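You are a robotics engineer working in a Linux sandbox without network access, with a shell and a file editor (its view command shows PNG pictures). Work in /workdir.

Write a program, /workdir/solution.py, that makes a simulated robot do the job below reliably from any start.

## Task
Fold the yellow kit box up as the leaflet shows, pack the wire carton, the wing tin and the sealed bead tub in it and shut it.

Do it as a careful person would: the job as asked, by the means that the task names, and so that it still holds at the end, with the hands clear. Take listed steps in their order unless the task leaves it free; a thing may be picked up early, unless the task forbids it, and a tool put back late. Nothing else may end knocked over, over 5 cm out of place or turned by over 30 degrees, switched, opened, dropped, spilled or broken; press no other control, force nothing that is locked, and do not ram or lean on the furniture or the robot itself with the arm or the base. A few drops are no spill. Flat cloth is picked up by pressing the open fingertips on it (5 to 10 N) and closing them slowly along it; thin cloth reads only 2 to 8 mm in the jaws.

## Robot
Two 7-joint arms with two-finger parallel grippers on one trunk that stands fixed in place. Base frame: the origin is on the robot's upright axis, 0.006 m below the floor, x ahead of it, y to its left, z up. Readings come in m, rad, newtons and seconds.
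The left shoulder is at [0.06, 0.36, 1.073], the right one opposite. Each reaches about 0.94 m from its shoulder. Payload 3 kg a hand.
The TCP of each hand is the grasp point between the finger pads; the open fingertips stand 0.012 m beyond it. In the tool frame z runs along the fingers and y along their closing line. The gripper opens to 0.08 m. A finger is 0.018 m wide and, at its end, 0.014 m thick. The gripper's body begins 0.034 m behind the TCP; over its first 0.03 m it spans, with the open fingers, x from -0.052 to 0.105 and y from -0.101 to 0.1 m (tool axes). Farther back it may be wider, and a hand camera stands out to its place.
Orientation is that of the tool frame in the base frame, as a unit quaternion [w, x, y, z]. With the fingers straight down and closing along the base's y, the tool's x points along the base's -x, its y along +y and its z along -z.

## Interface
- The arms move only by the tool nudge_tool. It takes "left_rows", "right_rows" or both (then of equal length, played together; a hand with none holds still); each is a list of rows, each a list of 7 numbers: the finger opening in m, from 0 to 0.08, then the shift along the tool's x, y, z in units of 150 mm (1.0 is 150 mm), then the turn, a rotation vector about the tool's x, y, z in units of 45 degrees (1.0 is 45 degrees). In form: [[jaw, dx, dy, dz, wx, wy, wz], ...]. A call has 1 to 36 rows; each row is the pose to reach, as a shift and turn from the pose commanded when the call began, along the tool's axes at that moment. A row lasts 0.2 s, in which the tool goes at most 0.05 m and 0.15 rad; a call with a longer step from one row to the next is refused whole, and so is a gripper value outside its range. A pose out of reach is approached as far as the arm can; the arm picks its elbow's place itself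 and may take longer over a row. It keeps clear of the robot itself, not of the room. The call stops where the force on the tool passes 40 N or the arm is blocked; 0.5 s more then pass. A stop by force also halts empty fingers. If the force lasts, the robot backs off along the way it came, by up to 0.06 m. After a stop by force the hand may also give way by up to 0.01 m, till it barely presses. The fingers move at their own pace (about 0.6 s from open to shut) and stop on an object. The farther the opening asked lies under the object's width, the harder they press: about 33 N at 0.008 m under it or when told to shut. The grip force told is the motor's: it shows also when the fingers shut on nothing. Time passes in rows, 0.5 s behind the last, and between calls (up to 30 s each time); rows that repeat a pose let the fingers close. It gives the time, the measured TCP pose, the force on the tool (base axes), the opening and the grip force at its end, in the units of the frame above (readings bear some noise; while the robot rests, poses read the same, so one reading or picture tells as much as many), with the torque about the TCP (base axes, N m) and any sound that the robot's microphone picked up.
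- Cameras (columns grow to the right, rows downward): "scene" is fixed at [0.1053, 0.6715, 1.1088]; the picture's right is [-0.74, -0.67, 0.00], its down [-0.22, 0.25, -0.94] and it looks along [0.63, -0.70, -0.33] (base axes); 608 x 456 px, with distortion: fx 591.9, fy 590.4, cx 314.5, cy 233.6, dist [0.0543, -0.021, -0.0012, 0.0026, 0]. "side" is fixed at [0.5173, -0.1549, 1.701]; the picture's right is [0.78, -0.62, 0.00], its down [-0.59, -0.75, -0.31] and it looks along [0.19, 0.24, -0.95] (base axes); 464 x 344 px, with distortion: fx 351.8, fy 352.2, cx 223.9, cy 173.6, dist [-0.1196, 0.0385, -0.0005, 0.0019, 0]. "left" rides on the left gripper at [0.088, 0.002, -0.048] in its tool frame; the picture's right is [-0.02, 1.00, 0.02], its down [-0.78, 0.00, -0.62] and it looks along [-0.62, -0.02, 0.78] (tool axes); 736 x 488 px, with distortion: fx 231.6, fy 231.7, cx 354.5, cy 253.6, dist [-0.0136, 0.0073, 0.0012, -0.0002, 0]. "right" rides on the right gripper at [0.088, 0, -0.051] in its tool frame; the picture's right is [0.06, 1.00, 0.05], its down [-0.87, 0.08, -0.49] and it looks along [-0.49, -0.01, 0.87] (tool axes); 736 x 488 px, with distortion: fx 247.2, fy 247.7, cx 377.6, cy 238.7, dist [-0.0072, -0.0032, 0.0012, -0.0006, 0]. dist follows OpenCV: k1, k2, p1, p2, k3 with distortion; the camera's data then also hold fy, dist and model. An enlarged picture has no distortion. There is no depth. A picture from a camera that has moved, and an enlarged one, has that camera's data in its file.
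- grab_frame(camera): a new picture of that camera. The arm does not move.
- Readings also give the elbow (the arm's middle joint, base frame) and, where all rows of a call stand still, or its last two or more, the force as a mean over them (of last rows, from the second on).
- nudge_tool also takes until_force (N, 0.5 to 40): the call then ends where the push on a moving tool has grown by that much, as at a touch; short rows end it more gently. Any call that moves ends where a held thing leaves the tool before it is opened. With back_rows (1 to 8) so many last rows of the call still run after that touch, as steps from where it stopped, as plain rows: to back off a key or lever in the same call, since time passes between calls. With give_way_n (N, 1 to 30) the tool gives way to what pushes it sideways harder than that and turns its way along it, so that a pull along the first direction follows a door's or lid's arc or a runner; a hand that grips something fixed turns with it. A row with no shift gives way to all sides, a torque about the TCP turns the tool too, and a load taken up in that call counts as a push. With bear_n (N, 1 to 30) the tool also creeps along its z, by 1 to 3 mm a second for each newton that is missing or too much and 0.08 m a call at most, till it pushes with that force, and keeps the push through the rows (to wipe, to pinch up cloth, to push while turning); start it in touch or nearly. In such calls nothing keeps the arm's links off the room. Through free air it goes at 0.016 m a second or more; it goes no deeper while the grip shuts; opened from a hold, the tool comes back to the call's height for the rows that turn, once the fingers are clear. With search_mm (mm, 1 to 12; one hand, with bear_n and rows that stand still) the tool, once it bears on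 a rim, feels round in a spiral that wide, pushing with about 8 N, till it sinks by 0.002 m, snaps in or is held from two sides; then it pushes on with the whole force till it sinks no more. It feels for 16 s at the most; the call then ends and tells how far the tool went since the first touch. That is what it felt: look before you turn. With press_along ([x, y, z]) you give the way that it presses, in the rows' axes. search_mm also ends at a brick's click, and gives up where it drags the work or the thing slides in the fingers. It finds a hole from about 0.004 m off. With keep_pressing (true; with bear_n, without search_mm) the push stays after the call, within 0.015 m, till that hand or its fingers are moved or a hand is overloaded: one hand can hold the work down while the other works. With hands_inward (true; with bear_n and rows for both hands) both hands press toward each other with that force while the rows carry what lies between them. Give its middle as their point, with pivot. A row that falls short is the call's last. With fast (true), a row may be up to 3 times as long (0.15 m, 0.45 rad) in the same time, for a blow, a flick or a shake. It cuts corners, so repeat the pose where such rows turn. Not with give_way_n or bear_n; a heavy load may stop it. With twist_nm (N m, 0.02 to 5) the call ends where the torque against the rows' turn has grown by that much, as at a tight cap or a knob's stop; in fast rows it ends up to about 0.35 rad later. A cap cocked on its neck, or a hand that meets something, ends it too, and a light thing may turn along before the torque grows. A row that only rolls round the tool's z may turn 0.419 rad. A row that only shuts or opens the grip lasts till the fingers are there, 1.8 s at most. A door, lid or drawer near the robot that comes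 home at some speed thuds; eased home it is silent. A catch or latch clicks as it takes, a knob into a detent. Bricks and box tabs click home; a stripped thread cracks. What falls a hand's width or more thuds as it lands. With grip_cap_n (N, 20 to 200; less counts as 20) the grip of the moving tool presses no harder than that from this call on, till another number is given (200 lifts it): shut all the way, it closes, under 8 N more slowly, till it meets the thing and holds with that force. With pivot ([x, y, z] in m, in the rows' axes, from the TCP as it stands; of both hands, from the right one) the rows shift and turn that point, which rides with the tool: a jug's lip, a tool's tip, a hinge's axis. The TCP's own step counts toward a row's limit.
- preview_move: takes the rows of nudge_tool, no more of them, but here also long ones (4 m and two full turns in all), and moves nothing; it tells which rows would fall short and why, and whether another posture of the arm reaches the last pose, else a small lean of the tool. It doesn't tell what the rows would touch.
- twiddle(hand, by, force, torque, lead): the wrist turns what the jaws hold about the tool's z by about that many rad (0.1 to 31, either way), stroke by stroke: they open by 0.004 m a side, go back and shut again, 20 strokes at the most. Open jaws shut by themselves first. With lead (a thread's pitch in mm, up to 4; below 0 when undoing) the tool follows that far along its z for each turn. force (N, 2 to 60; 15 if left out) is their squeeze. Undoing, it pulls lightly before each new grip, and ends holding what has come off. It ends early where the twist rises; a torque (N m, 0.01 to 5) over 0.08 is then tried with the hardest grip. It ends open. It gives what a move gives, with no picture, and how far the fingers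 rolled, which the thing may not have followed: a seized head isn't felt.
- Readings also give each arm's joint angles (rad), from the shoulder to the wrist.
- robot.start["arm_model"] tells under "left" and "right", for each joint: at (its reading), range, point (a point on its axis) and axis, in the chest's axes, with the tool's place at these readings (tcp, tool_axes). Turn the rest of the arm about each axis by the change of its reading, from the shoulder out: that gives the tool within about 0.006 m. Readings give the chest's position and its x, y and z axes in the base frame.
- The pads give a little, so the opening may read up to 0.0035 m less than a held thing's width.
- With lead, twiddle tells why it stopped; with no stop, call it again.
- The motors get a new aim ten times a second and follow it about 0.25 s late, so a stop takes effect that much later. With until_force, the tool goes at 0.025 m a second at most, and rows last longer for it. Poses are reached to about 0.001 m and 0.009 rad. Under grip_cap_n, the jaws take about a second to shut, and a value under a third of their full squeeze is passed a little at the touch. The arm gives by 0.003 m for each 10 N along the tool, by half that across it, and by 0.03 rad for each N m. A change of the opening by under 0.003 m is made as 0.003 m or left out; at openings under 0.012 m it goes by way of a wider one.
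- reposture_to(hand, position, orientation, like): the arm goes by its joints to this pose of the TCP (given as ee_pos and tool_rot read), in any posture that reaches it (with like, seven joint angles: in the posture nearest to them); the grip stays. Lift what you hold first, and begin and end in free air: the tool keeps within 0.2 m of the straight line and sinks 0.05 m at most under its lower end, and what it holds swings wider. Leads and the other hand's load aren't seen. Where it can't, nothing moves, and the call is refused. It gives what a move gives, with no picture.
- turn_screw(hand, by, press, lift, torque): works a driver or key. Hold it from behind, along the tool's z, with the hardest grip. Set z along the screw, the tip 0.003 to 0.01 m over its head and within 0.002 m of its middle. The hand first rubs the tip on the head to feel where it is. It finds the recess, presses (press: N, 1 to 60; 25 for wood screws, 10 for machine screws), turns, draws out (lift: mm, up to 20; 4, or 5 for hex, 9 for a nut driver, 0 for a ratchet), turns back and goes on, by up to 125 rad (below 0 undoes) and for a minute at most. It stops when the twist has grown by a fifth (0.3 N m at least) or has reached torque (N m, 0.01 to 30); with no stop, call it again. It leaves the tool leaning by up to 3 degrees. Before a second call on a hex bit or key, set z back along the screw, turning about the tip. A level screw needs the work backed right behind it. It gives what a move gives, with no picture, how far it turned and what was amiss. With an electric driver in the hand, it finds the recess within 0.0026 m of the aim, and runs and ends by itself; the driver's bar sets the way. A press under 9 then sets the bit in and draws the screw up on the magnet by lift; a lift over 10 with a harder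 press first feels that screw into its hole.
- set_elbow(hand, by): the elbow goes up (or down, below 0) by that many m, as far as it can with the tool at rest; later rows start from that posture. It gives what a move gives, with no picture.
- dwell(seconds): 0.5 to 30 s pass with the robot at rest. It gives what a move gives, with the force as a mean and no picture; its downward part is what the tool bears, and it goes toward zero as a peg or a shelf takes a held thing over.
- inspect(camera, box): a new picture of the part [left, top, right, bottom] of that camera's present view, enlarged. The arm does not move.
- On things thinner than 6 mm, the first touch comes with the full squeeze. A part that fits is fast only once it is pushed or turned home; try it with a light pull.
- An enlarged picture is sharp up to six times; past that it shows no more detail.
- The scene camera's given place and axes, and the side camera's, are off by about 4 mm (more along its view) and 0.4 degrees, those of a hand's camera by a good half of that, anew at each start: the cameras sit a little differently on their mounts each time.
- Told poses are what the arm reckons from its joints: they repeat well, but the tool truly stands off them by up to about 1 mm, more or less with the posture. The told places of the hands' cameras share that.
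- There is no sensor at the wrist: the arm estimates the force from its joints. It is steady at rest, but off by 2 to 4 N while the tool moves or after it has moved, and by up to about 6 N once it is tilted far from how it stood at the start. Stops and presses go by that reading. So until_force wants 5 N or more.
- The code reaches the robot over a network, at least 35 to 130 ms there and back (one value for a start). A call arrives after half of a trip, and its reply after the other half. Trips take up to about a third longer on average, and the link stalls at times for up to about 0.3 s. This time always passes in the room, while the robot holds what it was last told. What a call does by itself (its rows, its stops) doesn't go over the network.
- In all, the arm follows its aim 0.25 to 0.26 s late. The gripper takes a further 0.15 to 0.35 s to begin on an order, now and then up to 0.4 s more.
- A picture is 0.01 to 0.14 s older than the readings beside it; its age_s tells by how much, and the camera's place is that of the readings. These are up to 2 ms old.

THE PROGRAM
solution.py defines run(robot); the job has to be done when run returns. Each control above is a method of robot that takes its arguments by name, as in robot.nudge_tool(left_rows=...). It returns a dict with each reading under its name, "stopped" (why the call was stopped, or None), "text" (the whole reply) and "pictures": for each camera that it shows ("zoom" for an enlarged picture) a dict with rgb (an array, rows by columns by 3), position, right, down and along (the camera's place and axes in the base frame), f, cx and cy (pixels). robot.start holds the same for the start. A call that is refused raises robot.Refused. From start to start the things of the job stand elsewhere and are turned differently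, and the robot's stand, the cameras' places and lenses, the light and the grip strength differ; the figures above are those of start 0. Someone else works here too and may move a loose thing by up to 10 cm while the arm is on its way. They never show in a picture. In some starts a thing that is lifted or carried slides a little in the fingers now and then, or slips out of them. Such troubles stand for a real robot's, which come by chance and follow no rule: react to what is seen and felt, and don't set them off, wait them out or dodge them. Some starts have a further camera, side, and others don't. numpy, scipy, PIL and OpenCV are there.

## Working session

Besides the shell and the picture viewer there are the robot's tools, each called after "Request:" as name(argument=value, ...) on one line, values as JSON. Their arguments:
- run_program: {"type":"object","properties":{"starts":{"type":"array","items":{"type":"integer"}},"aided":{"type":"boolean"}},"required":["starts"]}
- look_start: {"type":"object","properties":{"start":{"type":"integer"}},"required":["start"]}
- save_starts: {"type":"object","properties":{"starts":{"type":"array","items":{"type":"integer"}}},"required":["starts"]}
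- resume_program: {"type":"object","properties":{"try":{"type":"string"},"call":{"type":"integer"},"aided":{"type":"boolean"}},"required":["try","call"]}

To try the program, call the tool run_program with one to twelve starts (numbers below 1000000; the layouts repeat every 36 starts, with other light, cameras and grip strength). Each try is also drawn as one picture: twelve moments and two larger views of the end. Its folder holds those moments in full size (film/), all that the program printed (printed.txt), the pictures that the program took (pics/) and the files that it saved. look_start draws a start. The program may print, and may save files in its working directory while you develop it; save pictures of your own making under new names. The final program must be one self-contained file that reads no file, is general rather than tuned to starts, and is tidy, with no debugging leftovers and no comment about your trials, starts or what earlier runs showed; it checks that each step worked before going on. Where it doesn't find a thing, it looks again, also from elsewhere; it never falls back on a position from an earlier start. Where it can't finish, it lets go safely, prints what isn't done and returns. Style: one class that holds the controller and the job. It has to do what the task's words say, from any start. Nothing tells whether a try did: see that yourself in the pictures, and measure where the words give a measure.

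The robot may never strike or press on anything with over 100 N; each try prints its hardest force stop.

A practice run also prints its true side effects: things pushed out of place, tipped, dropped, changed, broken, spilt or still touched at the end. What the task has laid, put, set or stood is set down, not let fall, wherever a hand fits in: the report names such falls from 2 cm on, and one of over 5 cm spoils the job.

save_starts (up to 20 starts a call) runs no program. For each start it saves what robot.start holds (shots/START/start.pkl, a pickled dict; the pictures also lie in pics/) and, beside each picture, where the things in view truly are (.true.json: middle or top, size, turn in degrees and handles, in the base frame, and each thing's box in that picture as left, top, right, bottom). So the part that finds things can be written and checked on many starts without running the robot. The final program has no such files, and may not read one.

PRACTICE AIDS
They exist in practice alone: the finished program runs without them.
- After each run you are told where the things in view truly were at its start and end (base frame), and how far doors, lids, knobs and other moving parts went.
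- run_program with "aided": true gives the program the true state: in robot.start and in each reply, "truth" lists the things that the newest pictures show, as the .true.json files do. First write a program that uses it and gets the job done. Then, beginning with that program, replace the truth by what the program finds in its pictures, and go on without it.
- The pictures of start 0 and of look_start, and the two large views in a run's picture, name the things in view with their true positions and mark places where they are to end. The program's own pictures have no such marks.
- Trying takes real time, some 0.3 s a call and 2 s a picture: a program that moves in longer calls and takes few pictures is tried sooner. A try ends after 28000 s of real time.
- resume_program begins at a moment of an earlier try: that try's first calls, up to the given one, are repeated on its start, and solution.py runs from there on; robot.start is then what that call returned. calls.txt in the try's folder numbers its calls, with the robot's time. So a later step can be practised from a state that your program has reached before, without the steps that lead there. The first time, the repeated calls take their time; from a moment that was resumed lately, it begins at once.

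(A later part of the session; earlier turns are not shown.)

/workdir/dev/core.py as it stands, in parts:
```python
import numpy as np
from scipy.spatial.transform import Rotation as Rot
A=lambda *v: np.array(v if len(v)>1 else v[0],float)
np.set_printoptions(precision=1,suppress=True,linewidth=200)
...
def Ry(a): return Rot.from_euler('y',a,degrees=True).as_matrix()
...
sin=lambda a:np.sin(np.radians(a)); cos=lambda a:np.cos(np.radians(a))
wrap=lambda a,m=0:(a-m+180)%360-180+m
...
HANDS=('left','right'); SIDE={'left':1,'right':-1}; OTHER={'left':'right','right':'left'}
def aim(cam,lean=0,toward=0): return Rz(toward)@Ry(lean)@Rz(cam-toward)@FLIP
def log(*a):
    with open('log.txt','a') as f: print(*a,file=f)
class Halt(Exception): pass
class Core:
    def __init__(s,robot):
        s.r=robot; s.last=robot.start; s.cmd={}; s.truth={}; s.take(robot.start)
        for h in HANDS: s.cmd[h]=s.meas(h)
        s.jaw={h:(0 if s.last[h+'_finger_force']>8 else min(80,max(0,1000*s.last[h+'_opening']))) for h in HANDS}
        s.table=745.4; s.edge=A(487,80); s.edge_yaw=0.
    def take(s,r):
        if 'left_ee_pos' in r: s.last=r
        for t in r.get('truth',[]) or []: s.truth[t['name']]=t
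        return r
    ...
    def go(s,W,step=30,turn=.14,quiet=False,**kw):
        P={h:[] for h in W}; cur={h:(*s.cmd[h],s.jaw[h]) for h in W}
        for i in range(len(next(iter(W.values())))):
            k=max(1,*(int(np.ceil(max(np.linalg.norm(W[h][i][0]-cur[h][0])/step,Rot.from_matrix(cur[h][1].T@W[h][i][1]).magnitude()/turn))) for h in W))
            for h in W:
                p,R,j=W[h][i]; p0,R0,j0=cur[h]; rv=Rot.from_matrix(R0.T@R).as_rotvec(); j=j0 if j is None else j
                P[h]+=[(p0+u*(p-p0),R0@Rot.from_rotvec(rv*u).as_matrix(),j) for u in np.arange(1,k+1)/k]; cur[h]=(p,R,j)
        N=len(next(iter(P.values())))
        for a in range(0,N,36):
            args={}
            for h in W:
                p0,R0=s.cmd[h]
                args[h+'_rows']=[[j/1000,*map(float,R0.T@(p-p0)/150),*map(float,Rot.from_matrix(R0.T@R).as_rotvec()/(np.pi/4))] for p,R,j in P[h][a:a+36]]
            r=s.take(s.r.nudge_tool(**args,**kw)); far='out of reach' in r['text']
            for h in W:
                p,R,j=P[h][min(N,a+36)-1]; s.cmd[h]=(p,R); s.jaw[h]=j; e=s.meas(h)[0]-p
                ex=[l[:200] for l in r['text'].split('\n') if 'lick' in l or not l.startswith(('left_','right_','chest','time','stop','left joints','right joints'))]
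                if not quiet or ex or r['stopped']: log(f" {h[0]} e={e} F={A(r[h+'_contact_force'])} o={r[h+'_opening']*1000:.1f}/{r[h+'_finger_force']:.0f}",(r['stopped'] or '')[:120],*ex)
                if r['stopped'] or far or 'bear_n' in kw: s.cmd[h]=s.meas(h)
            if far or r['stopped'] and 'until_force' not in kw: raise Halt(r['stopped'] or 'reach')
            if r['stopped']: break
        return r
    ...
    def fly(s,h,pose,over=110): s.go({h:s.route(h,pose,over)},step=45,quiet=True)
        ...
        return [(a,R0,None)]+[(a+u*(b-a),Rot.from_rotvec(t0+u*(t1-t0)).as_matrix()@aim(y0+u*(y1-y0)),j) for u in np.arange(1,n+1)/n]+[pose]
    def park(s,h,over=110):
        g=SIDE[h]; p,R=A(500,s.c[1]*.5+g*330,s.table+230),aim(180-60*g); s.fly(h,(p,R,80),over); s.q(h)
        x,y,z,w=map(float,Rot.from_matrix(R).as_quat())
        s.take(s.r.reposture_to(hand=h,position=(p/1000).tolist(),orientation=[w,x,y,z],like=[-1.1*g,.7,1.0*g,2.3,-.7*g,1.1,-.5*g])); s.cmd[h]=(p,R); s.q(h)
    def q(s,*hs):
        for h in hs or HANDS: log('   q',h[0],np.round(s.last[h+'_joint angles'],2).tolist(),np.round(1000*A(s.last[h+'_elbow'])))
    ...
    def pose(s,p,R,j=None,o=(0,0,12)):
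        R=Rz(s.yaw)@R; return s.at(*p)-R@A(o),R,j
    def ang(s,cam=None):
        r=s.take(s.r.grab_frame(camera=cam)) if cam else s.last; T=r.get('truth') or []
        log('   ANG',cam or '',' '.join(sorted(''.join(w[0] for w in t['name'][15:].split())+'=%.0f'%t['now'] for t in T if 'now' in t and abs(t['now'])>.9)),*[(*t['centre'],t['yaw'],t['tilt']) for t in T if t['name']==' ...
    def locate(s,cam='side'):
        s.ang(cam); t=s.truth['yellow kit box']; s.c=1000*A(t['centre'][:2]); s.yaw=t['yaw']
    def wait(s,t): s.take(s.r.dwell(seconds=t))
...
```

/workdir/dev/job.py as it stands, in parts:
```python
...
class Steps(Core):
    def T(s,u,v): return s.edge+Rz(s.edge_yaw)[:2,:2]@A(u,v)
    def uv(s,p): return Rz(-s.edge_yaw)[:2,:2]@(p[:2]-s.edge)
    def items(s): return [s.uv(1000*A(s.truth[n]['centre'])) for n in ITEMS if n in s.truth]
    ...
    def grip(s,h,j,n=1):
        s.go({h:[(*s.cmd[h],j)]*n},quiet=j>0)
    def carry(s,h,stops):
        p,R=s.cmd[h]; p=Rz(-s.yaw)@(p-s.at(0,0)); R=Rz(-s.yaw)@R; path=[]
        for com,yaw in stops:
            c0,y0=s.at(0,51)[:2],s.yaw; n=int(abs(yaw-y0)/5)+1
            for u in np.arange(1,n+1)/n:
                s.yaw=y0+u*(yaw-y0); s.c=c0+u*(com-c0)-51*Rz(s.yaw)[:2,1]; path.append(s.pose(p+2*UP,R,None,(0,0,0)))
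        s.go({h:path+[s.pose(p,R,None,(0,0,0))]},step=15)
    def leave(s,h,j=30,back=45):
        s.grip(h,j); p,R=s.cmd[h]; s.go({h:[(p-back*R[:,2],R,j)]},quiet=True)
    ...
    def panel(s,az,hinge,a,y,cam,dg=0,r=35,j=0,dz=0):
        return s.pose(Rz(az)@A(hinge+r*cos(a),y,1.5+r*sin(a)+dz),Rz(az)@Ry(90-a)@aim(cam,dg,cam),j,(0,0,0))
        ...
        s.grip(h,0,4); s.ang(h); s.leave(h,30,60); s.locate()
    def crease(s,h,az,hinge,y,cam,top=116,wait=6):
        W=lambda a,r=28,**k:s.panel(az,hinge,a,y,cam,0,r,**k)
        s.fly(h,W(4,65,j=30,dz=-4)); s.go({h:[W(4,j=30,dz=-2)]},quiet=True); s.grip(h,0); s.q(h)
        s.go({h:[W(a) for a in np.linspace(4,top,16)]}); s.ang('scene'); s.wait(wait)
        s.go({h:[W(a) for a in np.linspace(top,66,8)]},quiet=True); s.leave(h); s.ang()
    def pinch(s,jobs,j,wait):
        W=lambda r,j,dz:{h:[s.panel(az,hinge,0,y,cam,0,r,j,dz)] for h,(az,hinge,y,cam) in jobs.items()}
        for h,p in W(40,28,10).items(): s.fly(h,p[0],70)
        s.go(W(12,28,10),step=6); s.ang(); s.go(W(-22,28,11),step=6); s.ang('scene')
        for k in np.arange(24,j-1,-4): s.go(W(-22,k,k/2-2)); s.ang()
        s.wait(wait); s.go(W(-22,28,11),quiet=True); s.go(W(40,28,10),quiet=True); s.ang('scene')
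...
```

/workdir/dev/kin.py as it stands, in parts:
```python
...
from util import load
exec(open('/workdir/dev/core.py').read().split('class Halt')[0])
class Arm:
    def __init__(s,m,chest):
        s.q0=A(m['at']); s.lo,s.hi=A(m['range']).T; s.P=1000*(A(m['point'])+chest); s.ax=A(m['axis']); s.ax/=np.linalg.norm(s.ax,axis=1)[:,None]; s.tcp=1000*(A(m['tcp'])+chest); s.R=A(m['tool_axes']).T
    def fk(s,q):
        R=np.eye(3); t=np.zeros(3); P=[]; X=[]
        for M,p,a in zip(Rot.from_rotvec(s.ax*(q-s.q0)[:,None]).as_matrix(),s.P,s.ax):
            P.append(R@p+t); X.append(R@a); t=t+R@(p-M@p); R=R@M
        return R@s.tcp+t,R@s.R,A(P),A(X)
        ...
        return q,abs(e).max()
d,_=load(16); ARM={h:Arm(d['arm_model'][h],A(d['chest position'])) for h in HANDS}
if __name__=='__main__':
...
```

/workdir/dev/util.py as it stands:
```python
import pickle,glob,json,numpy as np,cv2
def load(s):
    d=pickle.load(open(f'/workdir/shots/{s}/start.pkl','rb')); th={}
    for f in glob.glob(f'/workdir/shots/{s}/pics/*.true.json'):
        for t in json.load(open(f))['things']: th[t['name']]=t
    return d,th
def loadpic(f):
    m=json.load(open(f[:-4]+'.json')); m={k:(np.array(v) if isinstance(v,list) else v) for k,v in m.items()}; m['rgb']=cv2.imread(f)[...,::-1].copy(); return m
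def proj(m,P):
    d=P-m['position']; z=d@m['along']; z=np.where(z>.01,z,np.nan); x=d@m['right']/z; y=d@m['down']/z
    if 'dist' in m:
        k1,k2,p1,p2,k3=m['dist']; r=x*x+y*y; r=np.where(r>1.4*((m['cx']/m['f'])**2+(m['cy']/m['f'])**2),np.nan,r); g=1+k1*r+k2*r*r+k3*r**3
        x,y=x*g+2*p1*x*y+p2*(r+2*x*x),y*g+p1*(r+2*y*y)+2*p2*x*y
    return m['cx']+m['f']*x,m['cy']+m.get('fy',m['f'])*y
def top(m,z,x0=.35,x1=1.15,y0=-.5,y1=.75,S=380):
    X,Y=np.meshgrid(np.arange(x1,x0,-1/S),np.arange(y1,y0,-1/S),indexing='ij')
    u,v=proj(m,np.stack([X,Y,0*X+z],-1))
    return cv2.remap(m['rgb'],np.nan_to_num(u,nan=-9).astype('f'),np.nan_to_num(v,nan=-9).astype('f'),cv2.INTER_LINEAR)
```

Request:
resume_program(try="032_start16", call=111, aided=true)

```text
start 16: the program ran to its end; ended at 339 s after 26 calls; force stops 0; side effects: kit box front is still touched; kit box inner is still touched; kit box lid is still touched; kit box flap is still touched; picture: runs/033_start16/film.png
truly, at the start (base frame, m): yellow kit box middle [0.682, 0.075, 0.747], turned -1.0 degrees; wire carton middle [0.741, -0.137, 0.754], turned 63.0 degrees; yellow kit box inside top [0.682, 0.077, 0.749], turned -1.0 degrees; wing tin middle [0.661, -0.159, 0.754], turned 122.0 degrees; sealed bead tub middle [0.562, -0.139, 0.756], turned 136.0 degrees; round punch middle [0.571, -0.302, 0.774], turned -73.0 degrees; round punch middle [0.612, -0.29, 0.774], turned -73.0 degrees; round punch middle [0.654, -0.277, 0.774], turned -73.0 degrees; yellow kit box left back ear middle [0.585, 0.171, 0.747], turned to 0.0 degrees (shut 90.0, open 0.0); yellow kit box left lid wing middle [0.597, 0.263, 0.747], turned to 0.0 degrees (shut 90.0, open 0.0); round punch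 middle [0.695, -0.265, 0.774], turned -73.0 degrees; guide plate middle [0.609, -0.454, 0.753], turned -91.0 degrees; punch stand middle [0.674, -0.271, 0.753], turned -73.0 degrees; round punch middle [0.736, -0.253, 0.774], turned -73.0 degrees; cutter die middle [0.721, -0.437, 0.771], turned -97.0 degrees; yellow kit box left side middle [0.582, 0.077, 0.747], turned to -0.0 degrees (shut 90.0, open 0.0)
truly, at the end (base frame, m): yellow kit box middle [0.545, 0.057, 0.747], turned 25.0 degrees; wire carton middle [0.741, -0.137, 0.754], turned 63.0 degrees; yellow kit box inside top [0.544, 0.059, 0.749], turned 25.0 degrees; wing tin middle [0.661, -0.159, 0.754], turned 122.0 degrees; sealed bead tub middle [0.562, -0.139, 0.756], turned 136.0 degrees; yellow kit box inner wall middle [0.572, -0.002, 0.772], turned to 104.0 degrees (shut 90.0, open 0.0); yellow kit box front wall middle [0.574, -0.008, 0.77], turned to 89.7 degrees (shut 90.0, open 0.0); yellow kit box wall top middle [0.573, -0.005, 0.793], turned to 76.4 degrees (shut 90.0, open 0.0); yellow kit box lid flap middle [0.447, 0.269, 0.755], turned to 153.1 degrees (shut 90.0, open 0.0); yellow kit box right front ear middle [0.617, 0.016, 0.771], turned to 89.6 degrees (shut 90.0, open 0.0); yellow kit box lid middle [0.468, 0.224, 0.747], turned to 0.1 degrees (shut 90.0, open 0.0); yellow kit box left front ear middle [0.529, -0.025, 0.77], turned to 89.6 degrees (shut 90.0, open 0.0); yellow kit box left lid wing middle [0.386, 0.189, 0.747], turned to 0.3 degrees (shut 90.0, open 0.0); yellow kit box right side middle [0.614, 0.09, 0.77], turned to 88.6 degrees (shut 90.0, open 0.0); yellow kit box left side middle [0.474, 0.025, 0.77], turned to 88.6 degrees (shut 90.0, open 0.0); yellow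 kit box right lid wing middle [0.547, 0.264, 0.748], turned to 0.2 degrees (shut 90.0, open 0.0)
truly, parts that move: yellow kit box left back ear turns from 90 (shut) to 0 (open) degrees: 0 at the start, -4.1 to 115.1 on the way, 66.5 at the end; yellow kit box left lid wing turns from 90 (shut) to 0 (open) degrees: 0 at the start, 0 to 0.3 on the way, 0.3 at the end; yellow kit box left side turns from 90 (shut) to 0 (open) degrees: -0 at the start, -0 to 137.4 on the way, 88.6 at the end; yellow kit box right front ear turns from 90 (shut) to 0 (open) degrees: 0.1 at the start, -4.2 to 113.3 on the way, 89.6 at the end; yellow kit box right side turns from 90 (shut) to 0 (open) degrees: 69.9 at the start, 69.8 to 137.6 on the way, 88.6 at the end; yellow kit box front wall turns from 90 (shut) to 0 (open) degrees: 0.1 at the start, -1.8 to 90.8 on the way, 89.7 at the end; yellow kit box wall top turns from 90 (shut) to 0 (open) degrees: -0 at the start, -0.2 to 97.7 on the way, 76.4 at the end; yellow kit box inner wall turns from 90 (shut) to 0 (open) degrees: -0 at the start, -0.3 to 107.1 on the way, 104 at the end
```

```bash
cd /workdir && dev/L 100 260 | sed -E 's/ (fw|iw|wt|ls|rs|lfe|rfe|lbe|rbe)=[-0-9]+//g'
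```

```text
runs/033_start16 10:39:46
   ANG side (0.546, 0.057, 0.747, -40.0, 0)
 r e=[-0.1  1.  -0.1] F=[-2.9 -0.6  1. ] o=9.2/42 
_mean force: [-2.81, -0.57, 1.01]
right_wrist_torque: [0.07, -0.3, 0.19]
right_opening: 0.0092
right_finger_force: 41.6
right_joint angles: [1.445, 0.812, -0.757, 2.028, 0.913, 0.681, 0.777]
right_elbow: [0.1499, -0.0991, 1.2469]
right joints allow a turn about the tool's z of: [1.396, -5.585]
chest position: [0.0001, -0.0002, 1.0729]
chest axes: [[1.0, 0.0, 0.0], [0.0, 1.0, 0.0], [0.0, 0.0, 1.0]] ['stopped', 'text', 'time', 'left_ee_pos', 'left_tool_rot', 'left_contact_force', 'left_mean force', 'left_wrist_torque', 'left_opening', 'left_finger_force', 'left_joint angles', 'left_elbow', 'r
 r e=[-0.   1.2  0.3] F=[-1.3 -0.3  0.7] o=9.2/42 
   ANG side (0.544, 0.057, 0.747, 25.0, 0)
 l e=[ 0.2 -0.5  0.6] F=[-0.5 -2.   7.2] o=2.7/42 
   q l [-0.29, 0.78, -0.12, 2.54, 1.64, 1.6, -1.75] [ 327.  449. 1239.]
 l e=[-0.2 -0.1 -0.1] F=[0.7 3.2 0.3] o=2.7/42 
   ANG scene lf=116 (0.544, 0.057, 0.747, 25.0, 0)
   ANG  lf=66 (0.545, 0.057, 0.747, 25.0, 0)
   ANG side lf=66 (0.545, 0.057, 0.747, 25.0, 0)
 l e=[ 0.5 -0.3  0.1] F=[-0.8 -0.5  3.4] o=26.9/1 
   ANG  lf=94 (0.545, 0.057, 0.747, 25.0, 0)
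 l e=[ 0.2 -0.7 -0.3] F=[-0.1 -1.2  5.5] o=26.9/0 
   ANG scene lf=139 (0.545, 0.057, 0.747, 25.0, 1)
 l e=[ 0.2 -0.7  0.1] F=[ 0.9 -2.2  5.2] o=24.8/3 
   ANG  lf=143 (0.544, 0.057, 0.747, 25.0, 0)
 l e=[ 0.7 -0.9  0. ] F=[ 1.5 -3.8  3.6] o=19.4/3 stopped in row 1 (left hand): the held thing left the tool; the commanded pose is now the measured one
HALT stopped in row 1 (left hand): the held thing left the tool; the commanded pose is now the measured one
   q l [-0.25, 0.8, -0.03, 2.51, 1.74, 1.62, -1.74] [ 335.  432. 1234.]
   q r [1.15, 0.85, -0.59, 1.8, 0.69, 0.71, -0.25] [ 216. -120. 1231.]
   ANG scene lf=153 (0.545, 0.057, 0.747, 25.0, 0)
   ANG side lf=153 (0.544, 0.057, 0.747, 25.0, 0)
   ANG left lf=153 (0.545, 0.057, 0.747, 25.0, 0)
   ANG right lf=153 (0.545, 0.057, 0.747, 25.0, 0)
```

```bash
cd /workdir && tail -6 runs/033_start16/calls.txt | head -3; python3 - <<'E'
t=open('dev/core.py').read()
t=t.replace("if far or r['stopped'] and 'until_force' not in kw:","if far or r['stopped'] and 'until_force' not in kw and 'held thing' not in r['stopped']:")
open('dev/core.py','w').write(t)
E
cat >> dev/job.py <<'E'
    def tmp(s):
        W=lambda r,j,dz:{'left':[s.panel(90,249.7,0,30,90,0,r,j,dz)]}; h='right'; v=s.uv(s.c)[1]+45
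        s.go(W(-22,16,6)); s.ang('scene'); s.wait(15); s.go(W(-22,28,11),quiet=True); s.go(W(40,28,10),quiet=True); s.ang('scene'); s.park('left'); log(list(s.last)[12:])
        s.carry(h,[(s.T(75,v-20),s.edge_yaw+90)]); s.leave(h,34,60); s.park(h); s.locate()
E
dev/B "s.tmp(); s.wings()"
```

```text
132 337.9 s nudge_tool
133 338.8 s nudge_tool
134 338.9 s grab_frame
```

Request:
resume_program(try="033_start16", call=133, aided=true)

```text
start 16: the program ran to its end; ended at 412 s after 35 calls; force stops 0; side effects: kit box left dust is still touched; picture: runs/034_start16/film.png
truly, at the start (base frame, m): yellow kit box middle [0.682, 0.075, 0.747], turned -1.0 degrees; wire carton middle [0.741, -0.137, 0.754], turned 63.0 degrees; yellow kit box inside top [0.682, 0.077, 0.749], turned -1.0 degrees; wing tin middle [0.661, -0.159, 0.754], turned 122.0 degrees; sealed bead tub middle [0.562, -0.139, 0.756], turned 136.0 degrees; round punch middle [0.571, -0.302, 0.774], turned -73.0 degrees; round punch middle [0.612, -0.29, 0.774], turned -73.0 degrees; round punch middle [0.654, -0.277, 0.774], turned -73.0 degrees; yellow kit box left back ear middle [0.585, 0.171, 0.747], turned to 0.0 degrees (shut 90.0, open 0.0); yellow kit box left lid wing middle [0.597, 0.263, 0.747], turned to 0.0 degrees (shut 90.0, open 0.0); round punch middle [0.695, -0.265, 0.774], turned -73.0 degrees; guide plate middle [0.609, -0.454, 0.753], turned -91.0 degrees; punch stand middle [0.674, -0.271, 0.753], turned -73.0 degrees; round punch middle [0.736, -0.253, 0.774], turned -73.0 degrees; cutter die middle [0.721, -0.437, 0.771], turned -97.0 degrees; yellow kit box left side middle [0.582, 0.077, 0.747], turned to -0.0 degrees (shut 90.0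, open 0.0)
truly, at the end (base frame, m): yellow kit box middle [0.614, 0.08, 0.748], turned 90.0 degrees; wire carton middle [0.741, -0.137, 0.754], turned 63.0 degrees; yellow kit box inside top [0.612, 0.08, 0.749], turned 90.0 degrees; wing tin middle [0.661, -0.159, 0.754], turned 122.0 degrees; sealed bead tub middle [0.562, -0.139, 0.756], turned 136.0 degrees; yellow kit box left lid wing middle [0.427, 0.002, 0.762], turned to 61.4 degrees (shut 90.0, open 0.0); yellow kit box lid middle [0.431, 0.082, 0.747], turned to -0.4 degrees (shut 90.0, open 0.0); yellow kit box lid flap middle [0.366, 0.082, 0.764], turned to 95.5 degrees (shut 90.0, open 0.0); yellow kit box left back ear middle [0.535, 0.027, 0.771], turned to 66.5 degrees (shut 90.0, open 0.0); yellow kit box back wall middle [0.52, 0.081, 0.748], turned to -0.3 degrees (shut 90.0, open 0.0); yellow kit box right lid wing middle [0.428, 0.161, 0.762], turned to 66.1 degrees (shut 90.0, open 0.0); yellow kit box right back ear middle [0.532, 0.137, 0.77], turned to 55.7 degrees (shut 90.0, open 0.0); yellow kit box left side middle [0.614, 0.004, 0.771], turned to 88.6 degrees (shut 90.0, open 0.0); yellow kit box right side middle [0.615, 0.158, 0.77], turned to 88.6 degrees (shut 90.0, open 0.0); yellow kit box inner wall middle [0.679, 0.08, 0.772], turned to 100.6 degrees (shut 90.0, open 0.0); yellow kit box wall top middle [0.683, 0.08, 0.793], turned to 78.3 degrees (shut 90.0, open 0.0)
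truly, parts that move: yellow kit box left back ear turns from 90 (shut) to 0 (open) degrees: 0 at the start, 0 to 66.5 on the way, 66.5 at the end; yellow kit box left lid wing turns from 90 (shut) to 0 (open) degrees: 0 at the start, 0 to 61.5 on the way, 61.4 at the end; yellow kit box left side turns from 90 (shut) to 0 (open) degrees: -0 at the start, -0 to 88.6 on the way, 88.6 at the end; yellow kit box wall top turns from 90 (shut) to 0 (open) degrees: 75.7 at the start, 75.7 to 78.3 on the way, 78.3 at the end; yellow kit box inner wall turns from 90 (shut) to 0 (open) degrees: 103.1 at the start, 100.6 to 104.5 on the way, 100.6 at the end; yellow kit box front wall turns from 90 (shut) to 0 (open) degrees: 89.6 at the start, 89.5 to 89.8 on the way, 89.5 at the end; yellow kit box right side turns from 90 (shut) to 0 (open) degrees: 88.5 at the start, 88.5 to 88.6 on the way, 88.6 at the end; yellow kit box right back ear turns from 90 (shut) to 0 (open) degrees: 55.7 at the start, 55.7 to 55.7 on the way, 55.7 at the end
```

```bash
cd /workdir && dev/L 100 260 | sed -E 's/ (fw|iw|wt|ls|rs|lfe|rfe|lbe|rbe)=[-0-9]+//g' | grep -v '^   q'
```

```text
runs/034_start16 10:43:18
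   ANG side lf=153 (0.544, 0.058, 0.748, 25.0, 0)
 l e=[ 0.3 -0.9  0. ] F=[ 2.3 -4.4  4.4] o=16.0/2 
   ANG scene lf=159 (0.543, 0.058, 0.748, 25.0, 0)
   ANG scene lf=96 (0.544, 0.058, 0.748, 25.0, 0)
['right_tool_rot', 'right_contact_force', 'right_wrist_torque', 'right_opening', 'right_finger_force', 'right_joint angles', 'right_elbow', 'chest position', 'chest axes', 'truth', 'pictures']
 r e=[-0.2  0.5  0.4] F=[-0.4 -1.  -0.4] o=9.2/43 
   ANG side (0.615, 0.083, 0.747, 90.0, 0)
 l e=[ 0.  -0.2  0.8] F=[ 0.4 -3.2  5.1] o=2.7/42 
 l e=[0.7 0.4 0.3] F=[2.2 3.4 2.1] o=2.7/42 
   ANG scene lf=96 rlw=115 (0.614, 0.083, 0.747, 90.0, 0)
   ANG  lf=96 rlw=66 (0.613, 0.082, 0.747, 90.0, 0)
   ANG side rlw=66 (0.613, 0.082, 0.747, 90.0, 0)
 r e=[-0.4  0.2  0.9] F=[-0.7  1.9  0. ] o=2.7/42 
 r e=[ -0.2 -26.8   0. ] F=[-1.4 -0.9  0.8] o=2.7/42  right hand out of reach, approached as far as the arm can: row 10 (row 10: joint 1, 6 at its end (1 is at the shoulder); short by 0.005 m and 0.14 rad)
HALT reach
   ANG scene lf=96 llw=61 rlw=66 (0.614, 0.08, 0.748, 90.0, 0)
   ANG side lf=96 llw=61 rlw=66 (0.614, 0.08, 0.748, 90.0, 0)
   ANG left lf=96 llw=61 rlw=66 (0.614, 0.08, 0.748, 90.0, 0)
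   ANG right lf=96 llw=61 rlw=66 (0.614, 0.08, 0.748, 90.0, 0)
```

```bash
cd /workdir && grep ' q ' runs/034_start16/log.txt | tail -9; cat runs/034_start16/calls.txt | tail -14 | tr '\n' ';'; python3 -c "
import sys; sys.path.insert(0,'dev')
from kin import *
np.set_printoptions(precision=2)
for h in HANDS: a=ARM[h]; print(a.lo,a.hi); 
print(a.fk(np.zeros(7)))
"
```

```text
   q l [-0.22, -0.19, 0.23, 2.55, 0.06, 0.78, -1.09] [  84.  346. 1398.]
   q r [1.0, -0.24, -0.85, 2.52, -0.26, 0.8, -0.7] [  99. -413. 1393.]
   q r [1.31, -0.39, -1.15, 2.51, -0.48, 0.86, -0.53] [ 110. -465. 1378.]
   q l [-0.2, 0.8, 0.12, 2.36, 1.46, 1.41, -1.58] [ 340.  408. 1234.]
   q l [-0.13, -0.18, 0.1, 2.55, 0.03, 0.77, -1.09] [  85.  355. 1399.]
   q l [-0.2, -0.18, 0.18, 2.55, 0.05, 0.77, -1.11] [  85.  350. 1399.]
   q r [2.17, -1.73, -2.12, 2.36, 0.7, 0.2, -1.23] [ 290. -573.  982.]
   q l [-0.2, -0.18, 0.18, 2.55, 0.05, 0.77, -1.11] [  84.  350. 1399.]
   q r [2.85, -1.14, -1.95, 2.16, 1.6, -0.56, -1.29] [ 369. -372. 1178.]
155 395.5 s nudge_tool;156 396.7 s nudge_tool;157 397.7 s nudge_tool;158 400.6 s nudge_tool;159 401.5 s reposture_to;160 401.6 s grab_frame;161 406.3 s nudge_tool;162 407.4 s nudge_tool;163 408.6 s nudge_tool;164 411.4 s nudge_tool;165 411.5 s grab_frame;166 411.6 s grab_frame;167 411.7 s grab_frame;168 411.8 s grab_frame;[-2.86 -1.73 -2.86  0.1  -2.86 -0.58 -3.65] [2.86 1.73 2.86 3.04 2.86 3.12 2.08]
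[-2.86 -1.73 -2.86  0.1  -2.86 -0.58 -3.65] [2.86 1.73 2.86 3.04 2.86 3.12 2.08]
(array([ -28.  , -360.21, 1979.99]), array([[ 1.,  0., -0.],
       [-0.,  1., -0.],
       [ 0.,  0.,  1.]]), array([[  60.1 , -360.2 , 1072.9 ],
       [  60.1 , -360.2 , 1072.9 ],
       [  60.08, -360.16, 1388.86],
       [ 142.54, -360.25, 1388.95],
       [  60.04, -360.18, 1773.03],
       [  60.04, -360.18, 1773.03],
       [ -27.95, -360.21, 1879.99]]), array([[ 0.,  0.,  1.],
       [ 0.,  1.,  0.],
       [-0., -0.,  1.],
       [ 0.,  1.,  0.],
       [-0., -0.,  1.],
       [ 0.,  1.,  0.],
       [-0., -0.,  1.]]))
```

```bash
cd /workdir
python3 - <<'E'
t=open('dev/core.py').read()
a=t.index("    def park(s,h"); b=t.index("    def q(s,*hs)")
t=t[:a]+'''    def posture(s,h,p,R):
        m=s.model[h]; axes=A(m['axis']); pts=1000*(A(m['point'])+s.chest); tcp=1000*(A(m['tcp'])+s.chest); lo,hi=A(m['range']).T
        def miss(q):
            t,M=tcp,A(m['tool_axes']).T
            for J,c in list(zip(Rot.from_rotvec(axes*(q-m['at'])[:,None]).as_matrix(),pts))[::-1]: t,M=c+J@(t-c),J@M
            return np.r_[(t-p)/300,Rot.from_matrix(R@M.T).as_rotvec(),.02*q[2]]
        az=np.arctan2(*(p-200*R[:,2]-pts[0])[1::-1]); w=(Rot.from_euler('ZY',[az,2.6]).inv()*Rot.from_matrix(R)).as_euler('ZYZ')
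        w[2]=np.radians(wrap(np.degrees(w[2]),-45))
        return least_squares(miss,np.clip([az,.3,0,2.3,*w],lo+.1,hi-.1),bounds=(lo+.05,hi-.05)).x
    def move(s,h,pose,over=150):
        p,R,j=pose; p0,R0=s.cmd[h]; z=s.table+over; b=A(*p[:2],max(p[2],z))
        s.go({h:[(A(*p0[:2],max(p0[2],z)),R0,j)]},step=45,quiet=True)
        x,y,z,w=map(float,Rot.from_matrix(R).as_quat()); q=s.posture(h,b,R)
        s.take(s.r.reposture_to(hand=h,position=(b/1000).tolist(),orientation=[w,x,y,z],like=q.tolist())); s.cmd[h]=(b,R)
        if abs(q-s.last[h+'_joint angles']).max()>.1: log('POSTURE',q.round(2).tolist()); s.q(h)
        if b[2]>p[2]: s.go({h:[pose]},step=40,quiet=True)
    def park(s,h):
        g=SIDE[h]; s.move(h,(A(520,s.c[1]*.5+g*330,s.table+230),aim(180-60*g),80))
'''+t[b:]
t=t.replace("import numpy as np\n","import numpy as np\nfrom scipy.optimize import least_squares\n",1)
t=t.replace("        s.table=745.4;","        s.model=robot.start.get('arm_model') or MODEL; s.chest=A(robot.start['chest position'])\n        s.table=745.4;")
import sys; sys.path.insert(0,'dev')
from util import load
import json
m=load(16)[0]['arm_model']
t=t.replace("class Halt","MODEL="+json.dumps({h:{k:m[h][k] for k in('at','range','point','axis','tcp','tool_axes')} for h in('left','right')})+"\nclass Halt")
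open('dev/core.py','w').write(t)
t=open('dev/job.py').read()
t=t[:t.index('    def tmp(s)')]
t=t.replace("s.fly(h,W(4,65,j=30,dz=-4))","s.move(h,W(4,65,j=30,dz=-4))").replace("s.fly(h,p[0],70)","s.move(h,p[0])").replace("top=116,wait=6","top=102,wait=6").replace("np.linspace(top,66,8)","np.linspace(top,58,7)")
t+='''    def tmp(s):
        J={'left':(0,72,195,90),'right':(180,72,-195,-90)}
        s.crease('right',*J['right']); s.park('right'); s.locate(); s.pinch(J,16,15)
        for h in J: s.park(h)
        s.locate()
    def back(s):
        h='right'; P=lambda z,j:s.pose((-15,-69,z),aim(180),j)
        s.move(h,P(65,34)); s.go({h:[P(16,34)]},quiet=True); s.grip(h,0)
        h='left'; r=115
        P=lambda a,x=45:s.pose((x,71.7+r*cos(a)+19*sin(a),1.5+r*sin(a)-19*cos(a)),Ry(85)@aim(180),0)
        s.move(h,P(-8,100)); s.go({h:[P(-8)]+[P(a) for a in range(0,96,5)]},step=15); s.ang('scene'); s.q(h); s.wait(12)
        s.go({h:[P(a) for a in range(90,39,-10)]+[P(40,110)]},quiet=True); s.park(h); s.leave('right',34,60); s.park('right'); s.locate()
'''
open('dev/job.py','w').write(t)
E
dev/B "s.tmp(); s.back()"
```

```text
(no output)
```

Request:
resume_program(try="034_start16", call=160, aided=true)

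```text
start 16: the program ran to its end; ended at 446 s after 27 calls; force stops 1, the hardest at 51 N; side effects: kit box lid is still touched; kit box right dust is still touched; kit box left dust is still touched; picture: runs/035_start16/film.png
truly, at the start (base frame, m): yellow kit box middle [0.682, 0.075, 0.747], turned -1.0 degrees; wire carton middle [0.741, -0.137, 0.754], turned 63.0 degrees; yellow kit box inside top [0.682, 0.077, 0.749], turned -1.0 degrees; wing tin middle [0.661, -0.159, 0.754], turned 122.0 degrees; sealed bead tub middle [0.562, -0.139, 0.756], turned 136.0 degrees; round punch middle [0.571, -0.302, 0.774], turned -73.0 degrees; round punch middle [0.612, -0.29, 0.774], turned -73.0 degrees; round punch middle [0.654, -0.277, 0.774], turned -73.0 degrees; yellow kit box left back ear middle [0.585, 0.171, 0.747], turned to 0.0 degrees (shut 90.0, open 0.0); yellow kit box left lid wing middle [0.597, 0.263, 0.747], turned to 0.0 degrees (shut 90.0, open 0.0); round punch middle [0.695, -0.265, 0.774], turned -73.0 degrees; guide plate middle [0.609, -0.454, 0.753], turned -91.0 degrees; punch stand middle [0.674, -0.271, 0.753], turned -73.0 degrees; round punch middle [0.736, -0.253, 0.774], turned -73.0 degrees; cutter die middle [0.721, -0.437, 0.771], turned -97.0 degrees; yellow kit box left side middle [0.582, 0.077, 0.747], turned to -0.0 degrees (shut 90.0, open 0.0)
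truly, at the end (base frame, m): yellow kit box middle [0.619, 0.083, 0.755], turned 90.0 degrees; wire carton middle [0.741, -0.137, 0.754], turned 63.0 degrees; yellow kit box inside top [0.618, 0.083, 0.756], turned 90.0 degrees; wing tin middle [0.661, -0.159, 0.754], turned 122.0 degrees; sealed bead tub middle [0.562, -0.139, 0.756], turned 136.0 degrees; yellow kit box left lid wing middle [0.432, 0.012, 0.755], turned to 93.9 degrees (shut 90.0, open 0.0); yellow kit box right lid wing middle [0.432, 0.154, 0.76], turned to 92.6 degrees (shut 90.0, open 0.0); yellow kit box lid middle [0.437, 0.083, 0.741], turned to -3.7 degrees (shut 90.0, open 0.0); yellow kit box lid flap middle [0.37, 0.083, 0.751], turned to 95.5 degrees (shut 90.0, open 0.0); yellow kit box right back ear middle [0.536, 0.138, 0.777], turned to 55.7 degrees (shut 90.0, open 0.0); yellow kit box left back ear middle [0.54, 0.028, 0.773], turned to 66.5 degrees (shut 90.0, open 0.0); yellow kit box back wall middle [0.525, 0.083, 0.751], turned to -2.2 degrees (shut 90.0, open 0.0); yellow kit box left side middle [0.619, 0.005, 0.774], turned to 88.6 degrees (shut 90.0, open 0.0); yellow kit box right side middle [0.619, 0.159, 0.78], turned to 88.6 degrees (shut 90.0, open 0.0); yellow kit box inner wall middle [0.683, 0.082, 0.78], turned to 100.5 degrees (shut 90.0, open 0.0); yellow kit box wall top middle [0.687, 0.081, 0.802], turned to 78.4 degrees (shut 90.0, open 0.0)
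truly, parts that move: yellow kit box left back ear turns from 90 (shut) to 0 (open) degrees: 0 at the start, 0 to 66.5 on the way, 66.5 at the end; yellow kit box left lid wing turns from 90 (shut) to 0 (open) degrees: 0 at the start, 0 to 101.1 on the way, 93.9 at the end; yellow kit box left side turns from 90 (shut) to 0 (open) degrees: -0 at the start, -0 to 88.6 on the way, 88.6 at the end; yellow kit box inner wall turns from 90 (shut) to 0 (open) degrees: 103.8 at the start, 100.5 to 104.5 on the way, 100.5 at the end; yellow kit box front wall turns from 90 (shut) to 0 (open) degrees: 89.7 at the start, 89.5 to 89.7 on the way, 89.5 at the end; yellow kit box wall top turns from 90 (shut) to 0 (open) degrees: 76.5 at the start, 75.9 to 78.4 on the way, 78.4 at the end; yellow kit box lid flap turns from 90 (shut) to 0 (open) degrees: 153.3 at the start, 95.5 to 159.4 on the way, 95.5 at the end; yellow kit box right front ear turns from 90 (shut) to 0 (open) degrees: 89.6 at the start, 89.6 to 89.6 on the way, 89.6 at the end
```

```bash
cd /workdir && dev/L 100 260 | sed -E 's/ (fw|iw|wt|ls|rs|lfe|rfe)=[-0-9]+//g'; dev/V
```

```text
runs/035_start16 10:46:44
   ANG side rbe=56 rlw=66 (0.613, 0.082, 0.747, 90.0, 0)
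 r e=[-0.3  0.9  0.8] F=[-0.5  1.1 -0.1] o=2.7/42 
   q r [0.32, 0.82, 0.06, 2.29, 1.92, 1.45, -1.56] [ 331. -266. 1230.]
 r e=[-0.2 -0.1  0.6] F=[-2.3 -0.9  1.5] o=2.7/42 
   ANG scene lbe=66 lf=96 llw=101 rbe=56 rlw=66 (0.613, 0.082, 0.747, 90.0, 0)
   ANG  lbe=66 lf=96 llw=58 rbe=56 rlw=66 (0.613, 0.083, 0.747, 90.0, 0)
   ANG side rbe=56 rlw=66 (0.613, 0.083, 0.747, 90.0, 0)
 l e=[ 0.1  1.2 -0.4] F=[1.8 0.3 1.3] o=27.9/0 
 r e=[ 0.5 -1.1  0.2] F=[ 0.1 -2.  -1.8] o=27.9/0 
   ANG  bw=-1 l=-2 lbe=66 lf=96 llw=92 rbe=56 rlw=92 (0.617, 0.082, 0.752, 90.0, 2)
 l e=[ 2.7 34.2 -3.6] F=[ 1.5 -0.3  2.9] o=27.9/0 stopped in row 5 (right hand): the force on the tool passed its limit at 51 N (the readings are from after the stop); th
 r e=[  3.9 -35.2  -4.4] F=[ 0.  -2.4 -0.9] o=27.9/0 stopped in row 5 (right hand): the force on the tool passed its limit at 51 N (the readings are from after the stop); th
HALT stopped in row 5 (right hand): the force on the tool passed its limit at 51 N (the readings are from after the stop); the commanded pose is now the measured one
   q l [-0.09, 0.8, 0.05, 2.36, 1.52, 1.51, -1.59] [ 344.  381. 1233.]
   q r [0.36, 0.82, 0.04, 2.27, 1.97, 1.49, -1.54] [ 328. -255. 1228.]
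   ANG scene bw=-2 l=-4 lbe=66 lf=96 llw=94 rbe=56 rlw=93 (0.619, 0.083, 0.755, 90.0, 3)
   ANG side bw=-2 l=-4 lbe=66 lf=96 llw=94 rbe=56 rlw=93 (0.619, 0.083, 0.755, 90.0, 3)
   ANG left bw=-2 l=-4 lbe=66 lf=96 llw=94 rbe=56 rlw=93 (0.619, 0.083, 0.755, 90.0, 3)
   ANG right bw=-2 l=-4 lbe=66 lf=96 llw=94 rbe=56 rlw=93 (0.619, 0.083, 0.755, 90.0, 3)
```

```bash
cd /workdir && tail -9 runs/035_start16/calls.txt | tr '\n' ';'; python3 - <<'E'
t=open('dev/job.py').read()
t=t.replace("W(40,28,10).items()","W(40,48,1).items()").replace("s.go(W(12,28,10),step=6); s.ang();","s.go(W(-5,48,1),step=6); s.ang(); s.go(W(-5,28,11),step=4); s.ang();")
t=t.replace("for k in np.arange(24,j-1,-4)","for k in (22,j)").replace("s.crease('right',*J['right']); s.park('right'); s.locate(); ","")
open('dev/job.py','w').write(t)
E
dev/B "s.tmp(); s.back()"
```

```text
179 437.5 s nudge_tool;180 441.0 s reposture_to;181 442.6 s nudge_tool;182 444.2 s nudge_tool;183 445.8 s nudge_tool;184 446.0 s grab_frame;185 446.1 s grab_frame;186 446.2 s grab_frame;187 446.3 s grab_frame;
```

Request:
resume_program(try="035_start16", call=175, aided=true)

```text
start 16: the program crashed; ended at 487 s after 29 calls; force stops 0; side effects: kit box on the floor; picture: runs/036_start16/film.png
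truly, at the start (base frame, m): yellow kit box middle [0.682, 0.075, 0.747], turned -1.0 degrees; wire carton middle [0.741, -0.137, 0.754], turned 63.0 degrees; yellow kit box inside top [0.682, 0.077, 0.749], turned -1.0 degrees; wing tin middle [0.661, -0.159, 0.754], turned 122.0 degrees; sealed bead tub middle [0.562, -0.139, 0.756], turned 136.0 degrees; round punch middle [0.571, -0.302, 0.774], turned -73.0 degrees; round punch middle [0.612, -0.29, 0.774], turned -73.0 degrees; round punch middle [0.654, -0.277, 0.774], turned -73.0 degrees; yellow kit box left back ear middle [0.585, 0.171, 0.747], turned to 0.0 degrees (shut 90.0, open 0.0); yellow kit box left lid wing middle [0.597, 0.263, 0.747], turned to 0.0 degrees (shut 90.0, open 0.0); round punch middle [0.695, -0.265, 0.774], turned -73.0 degrees; guide plate middle [0.609, -0.454, 0.753], turned -91.0 degrees; punch stand middle [0.674, -0.271, 0.753], turned -73.0 degrees; round punch middle [0.736, -0.253, 0.774], turned -73.0 degrees; cutter die middle [0.721, -0.437, 0.771], turned -97.0 degrees; yellow kit box left side middle [0.582, 0.077, 0.747], turned to -0.0 degrees (shut 90.0, open 0.0)
truly, at the end (base frame, m): yellow kit box middle [0.355, -0.455, 0.007], turned -14.0 degrees; wire carton middle [0.741, -0.137, 0.754], turned 63.0 degrees; yellow kit box inside top [0.356, -0.454, 0.009], turned -14.0 degrees; wing tin middle [0.661, -0.159, 0.754], turned 122.0 degrees; sealed bead tub middle [0.562, -0.139, 0.756], turned 136.0 degrees; guide plate middle [0.609, -0.454, 0.753], turned -91.0 degrees; round punch middle [0.571, -0.302, 0.774], turned -73.0 degrees; round punch middle [0.612, -0.29, 0.774], turned -73.0 degrees; cutter die middle [0.721, -0.437, 0.771], turned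 -97.0 degrees; round punch middle [0.654, -0.277, 0.774], turned -73.0 degrees; punch stand middle [0.674, -0.271, 0.753], turned -73.0 degrees; round punch middle [0.695, -0.265, 0.774], turned -73.0 degrees
truly, parts that move: yellow kit box left back ear turns from 90 (shut) to 0 (open) degrees: 0 at the start, 0 to 66.5 on the way, 66.5 at the end; yellow kit box left lid wing turns from 90 (shut) to 0 (open) degrees: 0 at the start, 0 to 121.3 on the way, 62.9 at the end; yellow kit box left side turns from 90 (shut) to 0 (open) degrees: -0 at the start, -0 to 88.6 on the way, 88.6 at the end; yellow kit box right lid wing turns from 90 (shut) to 0 (open) degrees: 66.1 at the start, 66.1 to 162.9 on the way, 97.8 at the end; yellow kit box right back ear turns from 90 (shut) to 0 (open) degrees: 55.7 at the start, 55.7 to 55.7 on the way, 55.7 at the end; yellow kit box right side turns from 90 (shut) to 0 (open) degrees: 88.6 at the start, 88.6 to 88.6 on the way, 88.6 at the end; yellow kit box lid flap turns from 90 (shut) to 0 (open) degrees: 95.6 at the start, 95.5 to 95.6 on the way, 95.5 at the end; yellow kit box lid turns from 90 (shut) to 0 (open) degrees: -0.1 at the start, -3.8 to 0.4 on the way, -0.2 at the end
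Traceback (most recent call last):
  File "solution.py", line 97, in run
    try: j.locate(); j.main()
                     ~~~~~~^^
  File "solution.py", line 212, in main
    def main(s): s.tmp(); s.back()
                          ~~~~~~^^
  File "solution.py", line 209, in back
    s.move(h,P(-8,100)); s.go({h:[P(-8)]+[P(a) for a in range(0,96,5)]},step=15); s.ang('scene'); s.q(h); s.wait(12)
    ~~~~~~^^^^^^^^^^^^^
  File "solution.py", line 79, in move
    s.take(s.r.reposture_to(hand=h,position=(b/1000).tolist(),orientation=[w,x,y,z],like=q.tolist())); s.cmd[h]=(b,R)
           ~~~~~~~~~~~~~~~~^^^^^^^^^^^^^^^^^^^^^^^^^^^^^^^^^^^^^^^^^^^^^^^^^^^^^^^^^^^^^^^^^^^^^^^^^
Refused: it found no way there; nothing moved
```

```bash
cd /workdir && dev/L 100 260 | sed -E 's/ (fw|iw|wt|ls|rs|lfe|rfe)=[-0-9]+//g'; dev/V
```

```text
runs/036_start16 10:48:19
   ANG side rbe=56 rlw=66 (0.613, 0.083, 0.747, 90.0, 0)
 l e=[-0.4  1.2 -0.5] F=[1.5 0.1 3. ] o=47.9/0 
 r e=[ 0.1 -0.7 -0.1] F=[-0.6 -2.1 -2.4] o=47.6/0 
   ANG  bw=-1 l=-2 lbe=66 lf=96 llw=121 rbe=56 rlw=125 (0.615, 0.081, 0.747, 89.0, 0)
 l e=[0.  0.2 0. ] F=[ 0.5 -3.2  1.2] o=35.4/40 
 r e=[-0.1 -0.1  0.3] F=[ 0.3  1.3 -0.1] o=38.4/42 
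   ANG  bw=-2 l=-2 lbe=66 lf=96 llw=94 rbe=56 rlw=116 (0.62, 0.083, 0.749, 89.0, 1)
 l e=[0.6 3.9 0.4] F=[ 1.4 -2.6  2.8] o=26.2/2 stopped in row 3 (left hand): the held thing left the tool; the commanded pose is now the measured one
 r e=[ 0.2 -4.1  1.2] F=[-0.1  1.2 -0.9] o=37.7/42 stopped in row 3 (left hand): the held thing left the tool; the commanded pose is now the measured one
   ANG scene bw=-2 l=-2 lbe=66 lf=96 llw=99 rbe=56 rlw=144 (0.62, 0.093, 0.752, 89.0, 4)
 l e=[ 1.3  4.3 -1.8] F=[ 1.7 -3.6  3.7] o=21.8/3 stopped in row 1 (left hand): the held thing left the tool; the commanded pose is now the measured one
 r e=[ 0.7 -3.7  2.7] F=[ 0.1  1.6 -0.3] o=37.7/42 stopped in row 1 (left hand): the held thing left the tool; the commanded pose is now the measured one
   ANG  bw=-2 l=-3 lbe=66 lf=96 llw=98 rbe=56 rlw=151 (0.621, 0.094, 0.751, 89.0, 3)
 l e=[ 1.3  4.5 -0.6] F=[ 2.8 -3.8  3.6] o=15.6/3 stopped in row 1 (left hand): the held thing left the tool; the commanded pose is now the measured one
 r e=[ 0.3 -3.2  4.2] F=[-0.7  1.   0.5] o=37.7/42 stopped in row 1 (left hand): the held thing left the tool; the commanded pose is now the measured one
   ANG  bw=-2 l=-4 lbe=66 lf=96 llw=100 rbe=56 rlw=163 (0.62, 0.093, 0.754, 88.0, 4)
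   ANG scene bw=-2 lbe=66 lf=96 llw=91 rbe=56 rlw=98 (0.616, 0.053, 0.755, 92.0, 3)
   ANG side  (0.355, -0.455, 0.007, -14.0, 0)
 r e=[-0.2 -0.4  0.4] F=[-0.9 -0.6  0.3] o=0.0/30 
```

```bash
cd /workdir
python3 - <<'E'
t=open('dev/job.py').read()
t=t.replace("W(40,48,1).items()","W(40,44,2).items()").replace("s.go(W(-5,48,1),step=6); s.ang(); s.go(W(-5,28,11),step=4); s.ang();","s.go(W(0,44,2),step=6); s.ang(); s.go(W(0,28,2)); s.ang(); s.go(W(-4,28,11),step=4); s.ang();")
t=t.replace("s.go(W(-22,28,11),quiet=True); s.go(W(40,28,10),quiet=True)","s.go(W(-22,28,11),quiet=True); s.go(W(-22,60,16),quiet=True); s.go(W(40,60,16),quiet=True)")
open('dev/job.py','w').write(t)
E
dev/B "s.tmp(); s.back()"
```

```text
(no output)
```

Request:
resume_program(try="035_start16", call=175, aided=true)

```text
start 16: the program ran to its end; ended at 495 s after 36 calls; force stops 1, the hardest at 114 N; side effects: kit box front is still touched; kit box inner is still touched; picture: runs/037_start16/film.png
truly, at the start (base frame, m): yellow kit box middle [0.682, 0.075, 0.747], turned -1.0 degrees; wire carton middle [0.741, -0.137, 0.754], turned 63.0 degrees; yellow kit box inside top [0.682, 0.077, 0.749], turned -1.0 degrees; wing tin middle [0.661, -0.159, 0.754], turned 122.0 degrees; sealed bead tub middle [0.562, -0.139, 0.756], turned 136.0 degrees; round punch middle [0.571, -0.302, 0.774], turned -73.0 degrees; round punch middle [0.612, -0.29, 0.774], turned -73.0 degrees; round punch middle [0.654, -0.277, 0.774], turned -73.0 degrees; yellow kit box left back ear middle [0.585, 0.171, 0.747], turned to 0.0 degrees (shut 90.0, open 0.0); yellow kit box left lid wing middle [0.597, 0.263, 0.747], turned to 0.0 degrees (shut 90.0, open 0.0);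 round punch middle [0.695, -0.265, 0.774], turned -73.0 degrees; guide plate middle [0.609, -0.454, 0.753], turned -91.0 degrees; punch stand middle [0.674, -0.271, 0.753], turned -73.0 degrees; round punch middle [0.736, -0.253, 0.774], turned -73.0 degrees; cutter die middle [0.721, -0.437, 0.771], turned -97.0 degrees; yellow kit box left side middle [0.582, 0.077, 0.747], turned to -0.0 degrees (shut 90.0, open 0.0)
truly, at the end (base frame, m): yellow kit box middle [0.616, 0.075, 0.747], turned 91.0 degrees; wire carton middle [0.741, -0.137, 0.754], turned 63.0 degrees; yellow kit box inside top [0.614, 0.075, 0.749], turned 91.0 degrees; wing tin middle [0.661, -0.159, 0.754], turned 122.0 degrees; sealed bead tub middle [0.562, -0.139, 0.756], turned 136.0 degrees; yellow kit box inner wall middle [0.681, 0.076, 0.771], turned to 101.0 degrees (shut 90.0, open 0.0); yellow kit box front wall middle [0.688, 0.076, 0.77], turned to 89.6 degrees (shut 90.0, open 0.0); yellow kit box wall top middle [0.685, 0.076, 0.793], turned to 79.4 degrees (shut 90.0, open 0.0); yellow kit box left front ear middle [0.686, 0.028, 0.77], turned to 89.6 degrees (shut 90.0, open 0.0); yellow kit box right lid wing middle [0.428, 0.142, 0.763], turned to 92.6 degrees (shut 90.0, open 0.0); yellow kit box left side middle [0.618, -0.002, 0.77], turned to 88.7 degrees (shut 90.0, open 0.0); yellow kit box lid middle [0.433, 0.071, 0.746], turned to -0.7 degrees (shut 90.0, open 0.0); yellow kit box right side middle [0.615, 0.152, 0.77], turned to 88.7 degrees (shut 90.0, open 0.0); yellow kit box right back ear middle [0.533, 0.129, 0.77], turned to 55.6 degrees (shut 90.0, open 0.0); yellow kit box lid flap middle [0.368, 0.07, 0.763], turned to 95.5 degrees (shut 90.0, open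 0.0); yellow kit box back wall middle [0.522, 0.073, 0.747], turned to -0.4 degrees (shut 90.0, open 0.0)
truly, parts that move: yellow kit box left back ear turns from 90 (shut) to 0 (open) degrees: 0 at the start, 0 to 66.5 on the way, 66.4 at the end; yellow kit box left lid wing turns from 90 (shut) to 0 (open) degrees: 0 at the start, 0 to 158.7 on the way, 94.6 at the end; yellow kit box left side turns from 90 (shut) to 0 (open) degrees: -0 at the start, -0 to 88.7 on the way, 88.7 at the end; yellow kit box right lid wing turns from 90 (shut) to 0 (open) degrees: 66.1 at the start, 66.1 to 154.9 on the way, 92.6 at the end; yellow kit box right back ear turns from 90 (shut) to 0 (open) degrees: 55.7 at the start, 55.6 to 55.7 on the way, 55.6 at the end; yellow kit box right side turns from 90 (shut) to 0 (open) degrees: 88.6 at the start, 88.6 to 88.7 on the way, 88.7 at the end; yellow kit box lid flap turns from 90 (shut) to 0 (open) degrees: 95.5 at the start, 95.5 to 95.5 on the way, 95.5 at the end; yellow kit box lid turns from 90 (shut) to 0 (open) degrees: -0.2 at the start, -2.7 to 0.1 on the way, -0.7 at the end
```

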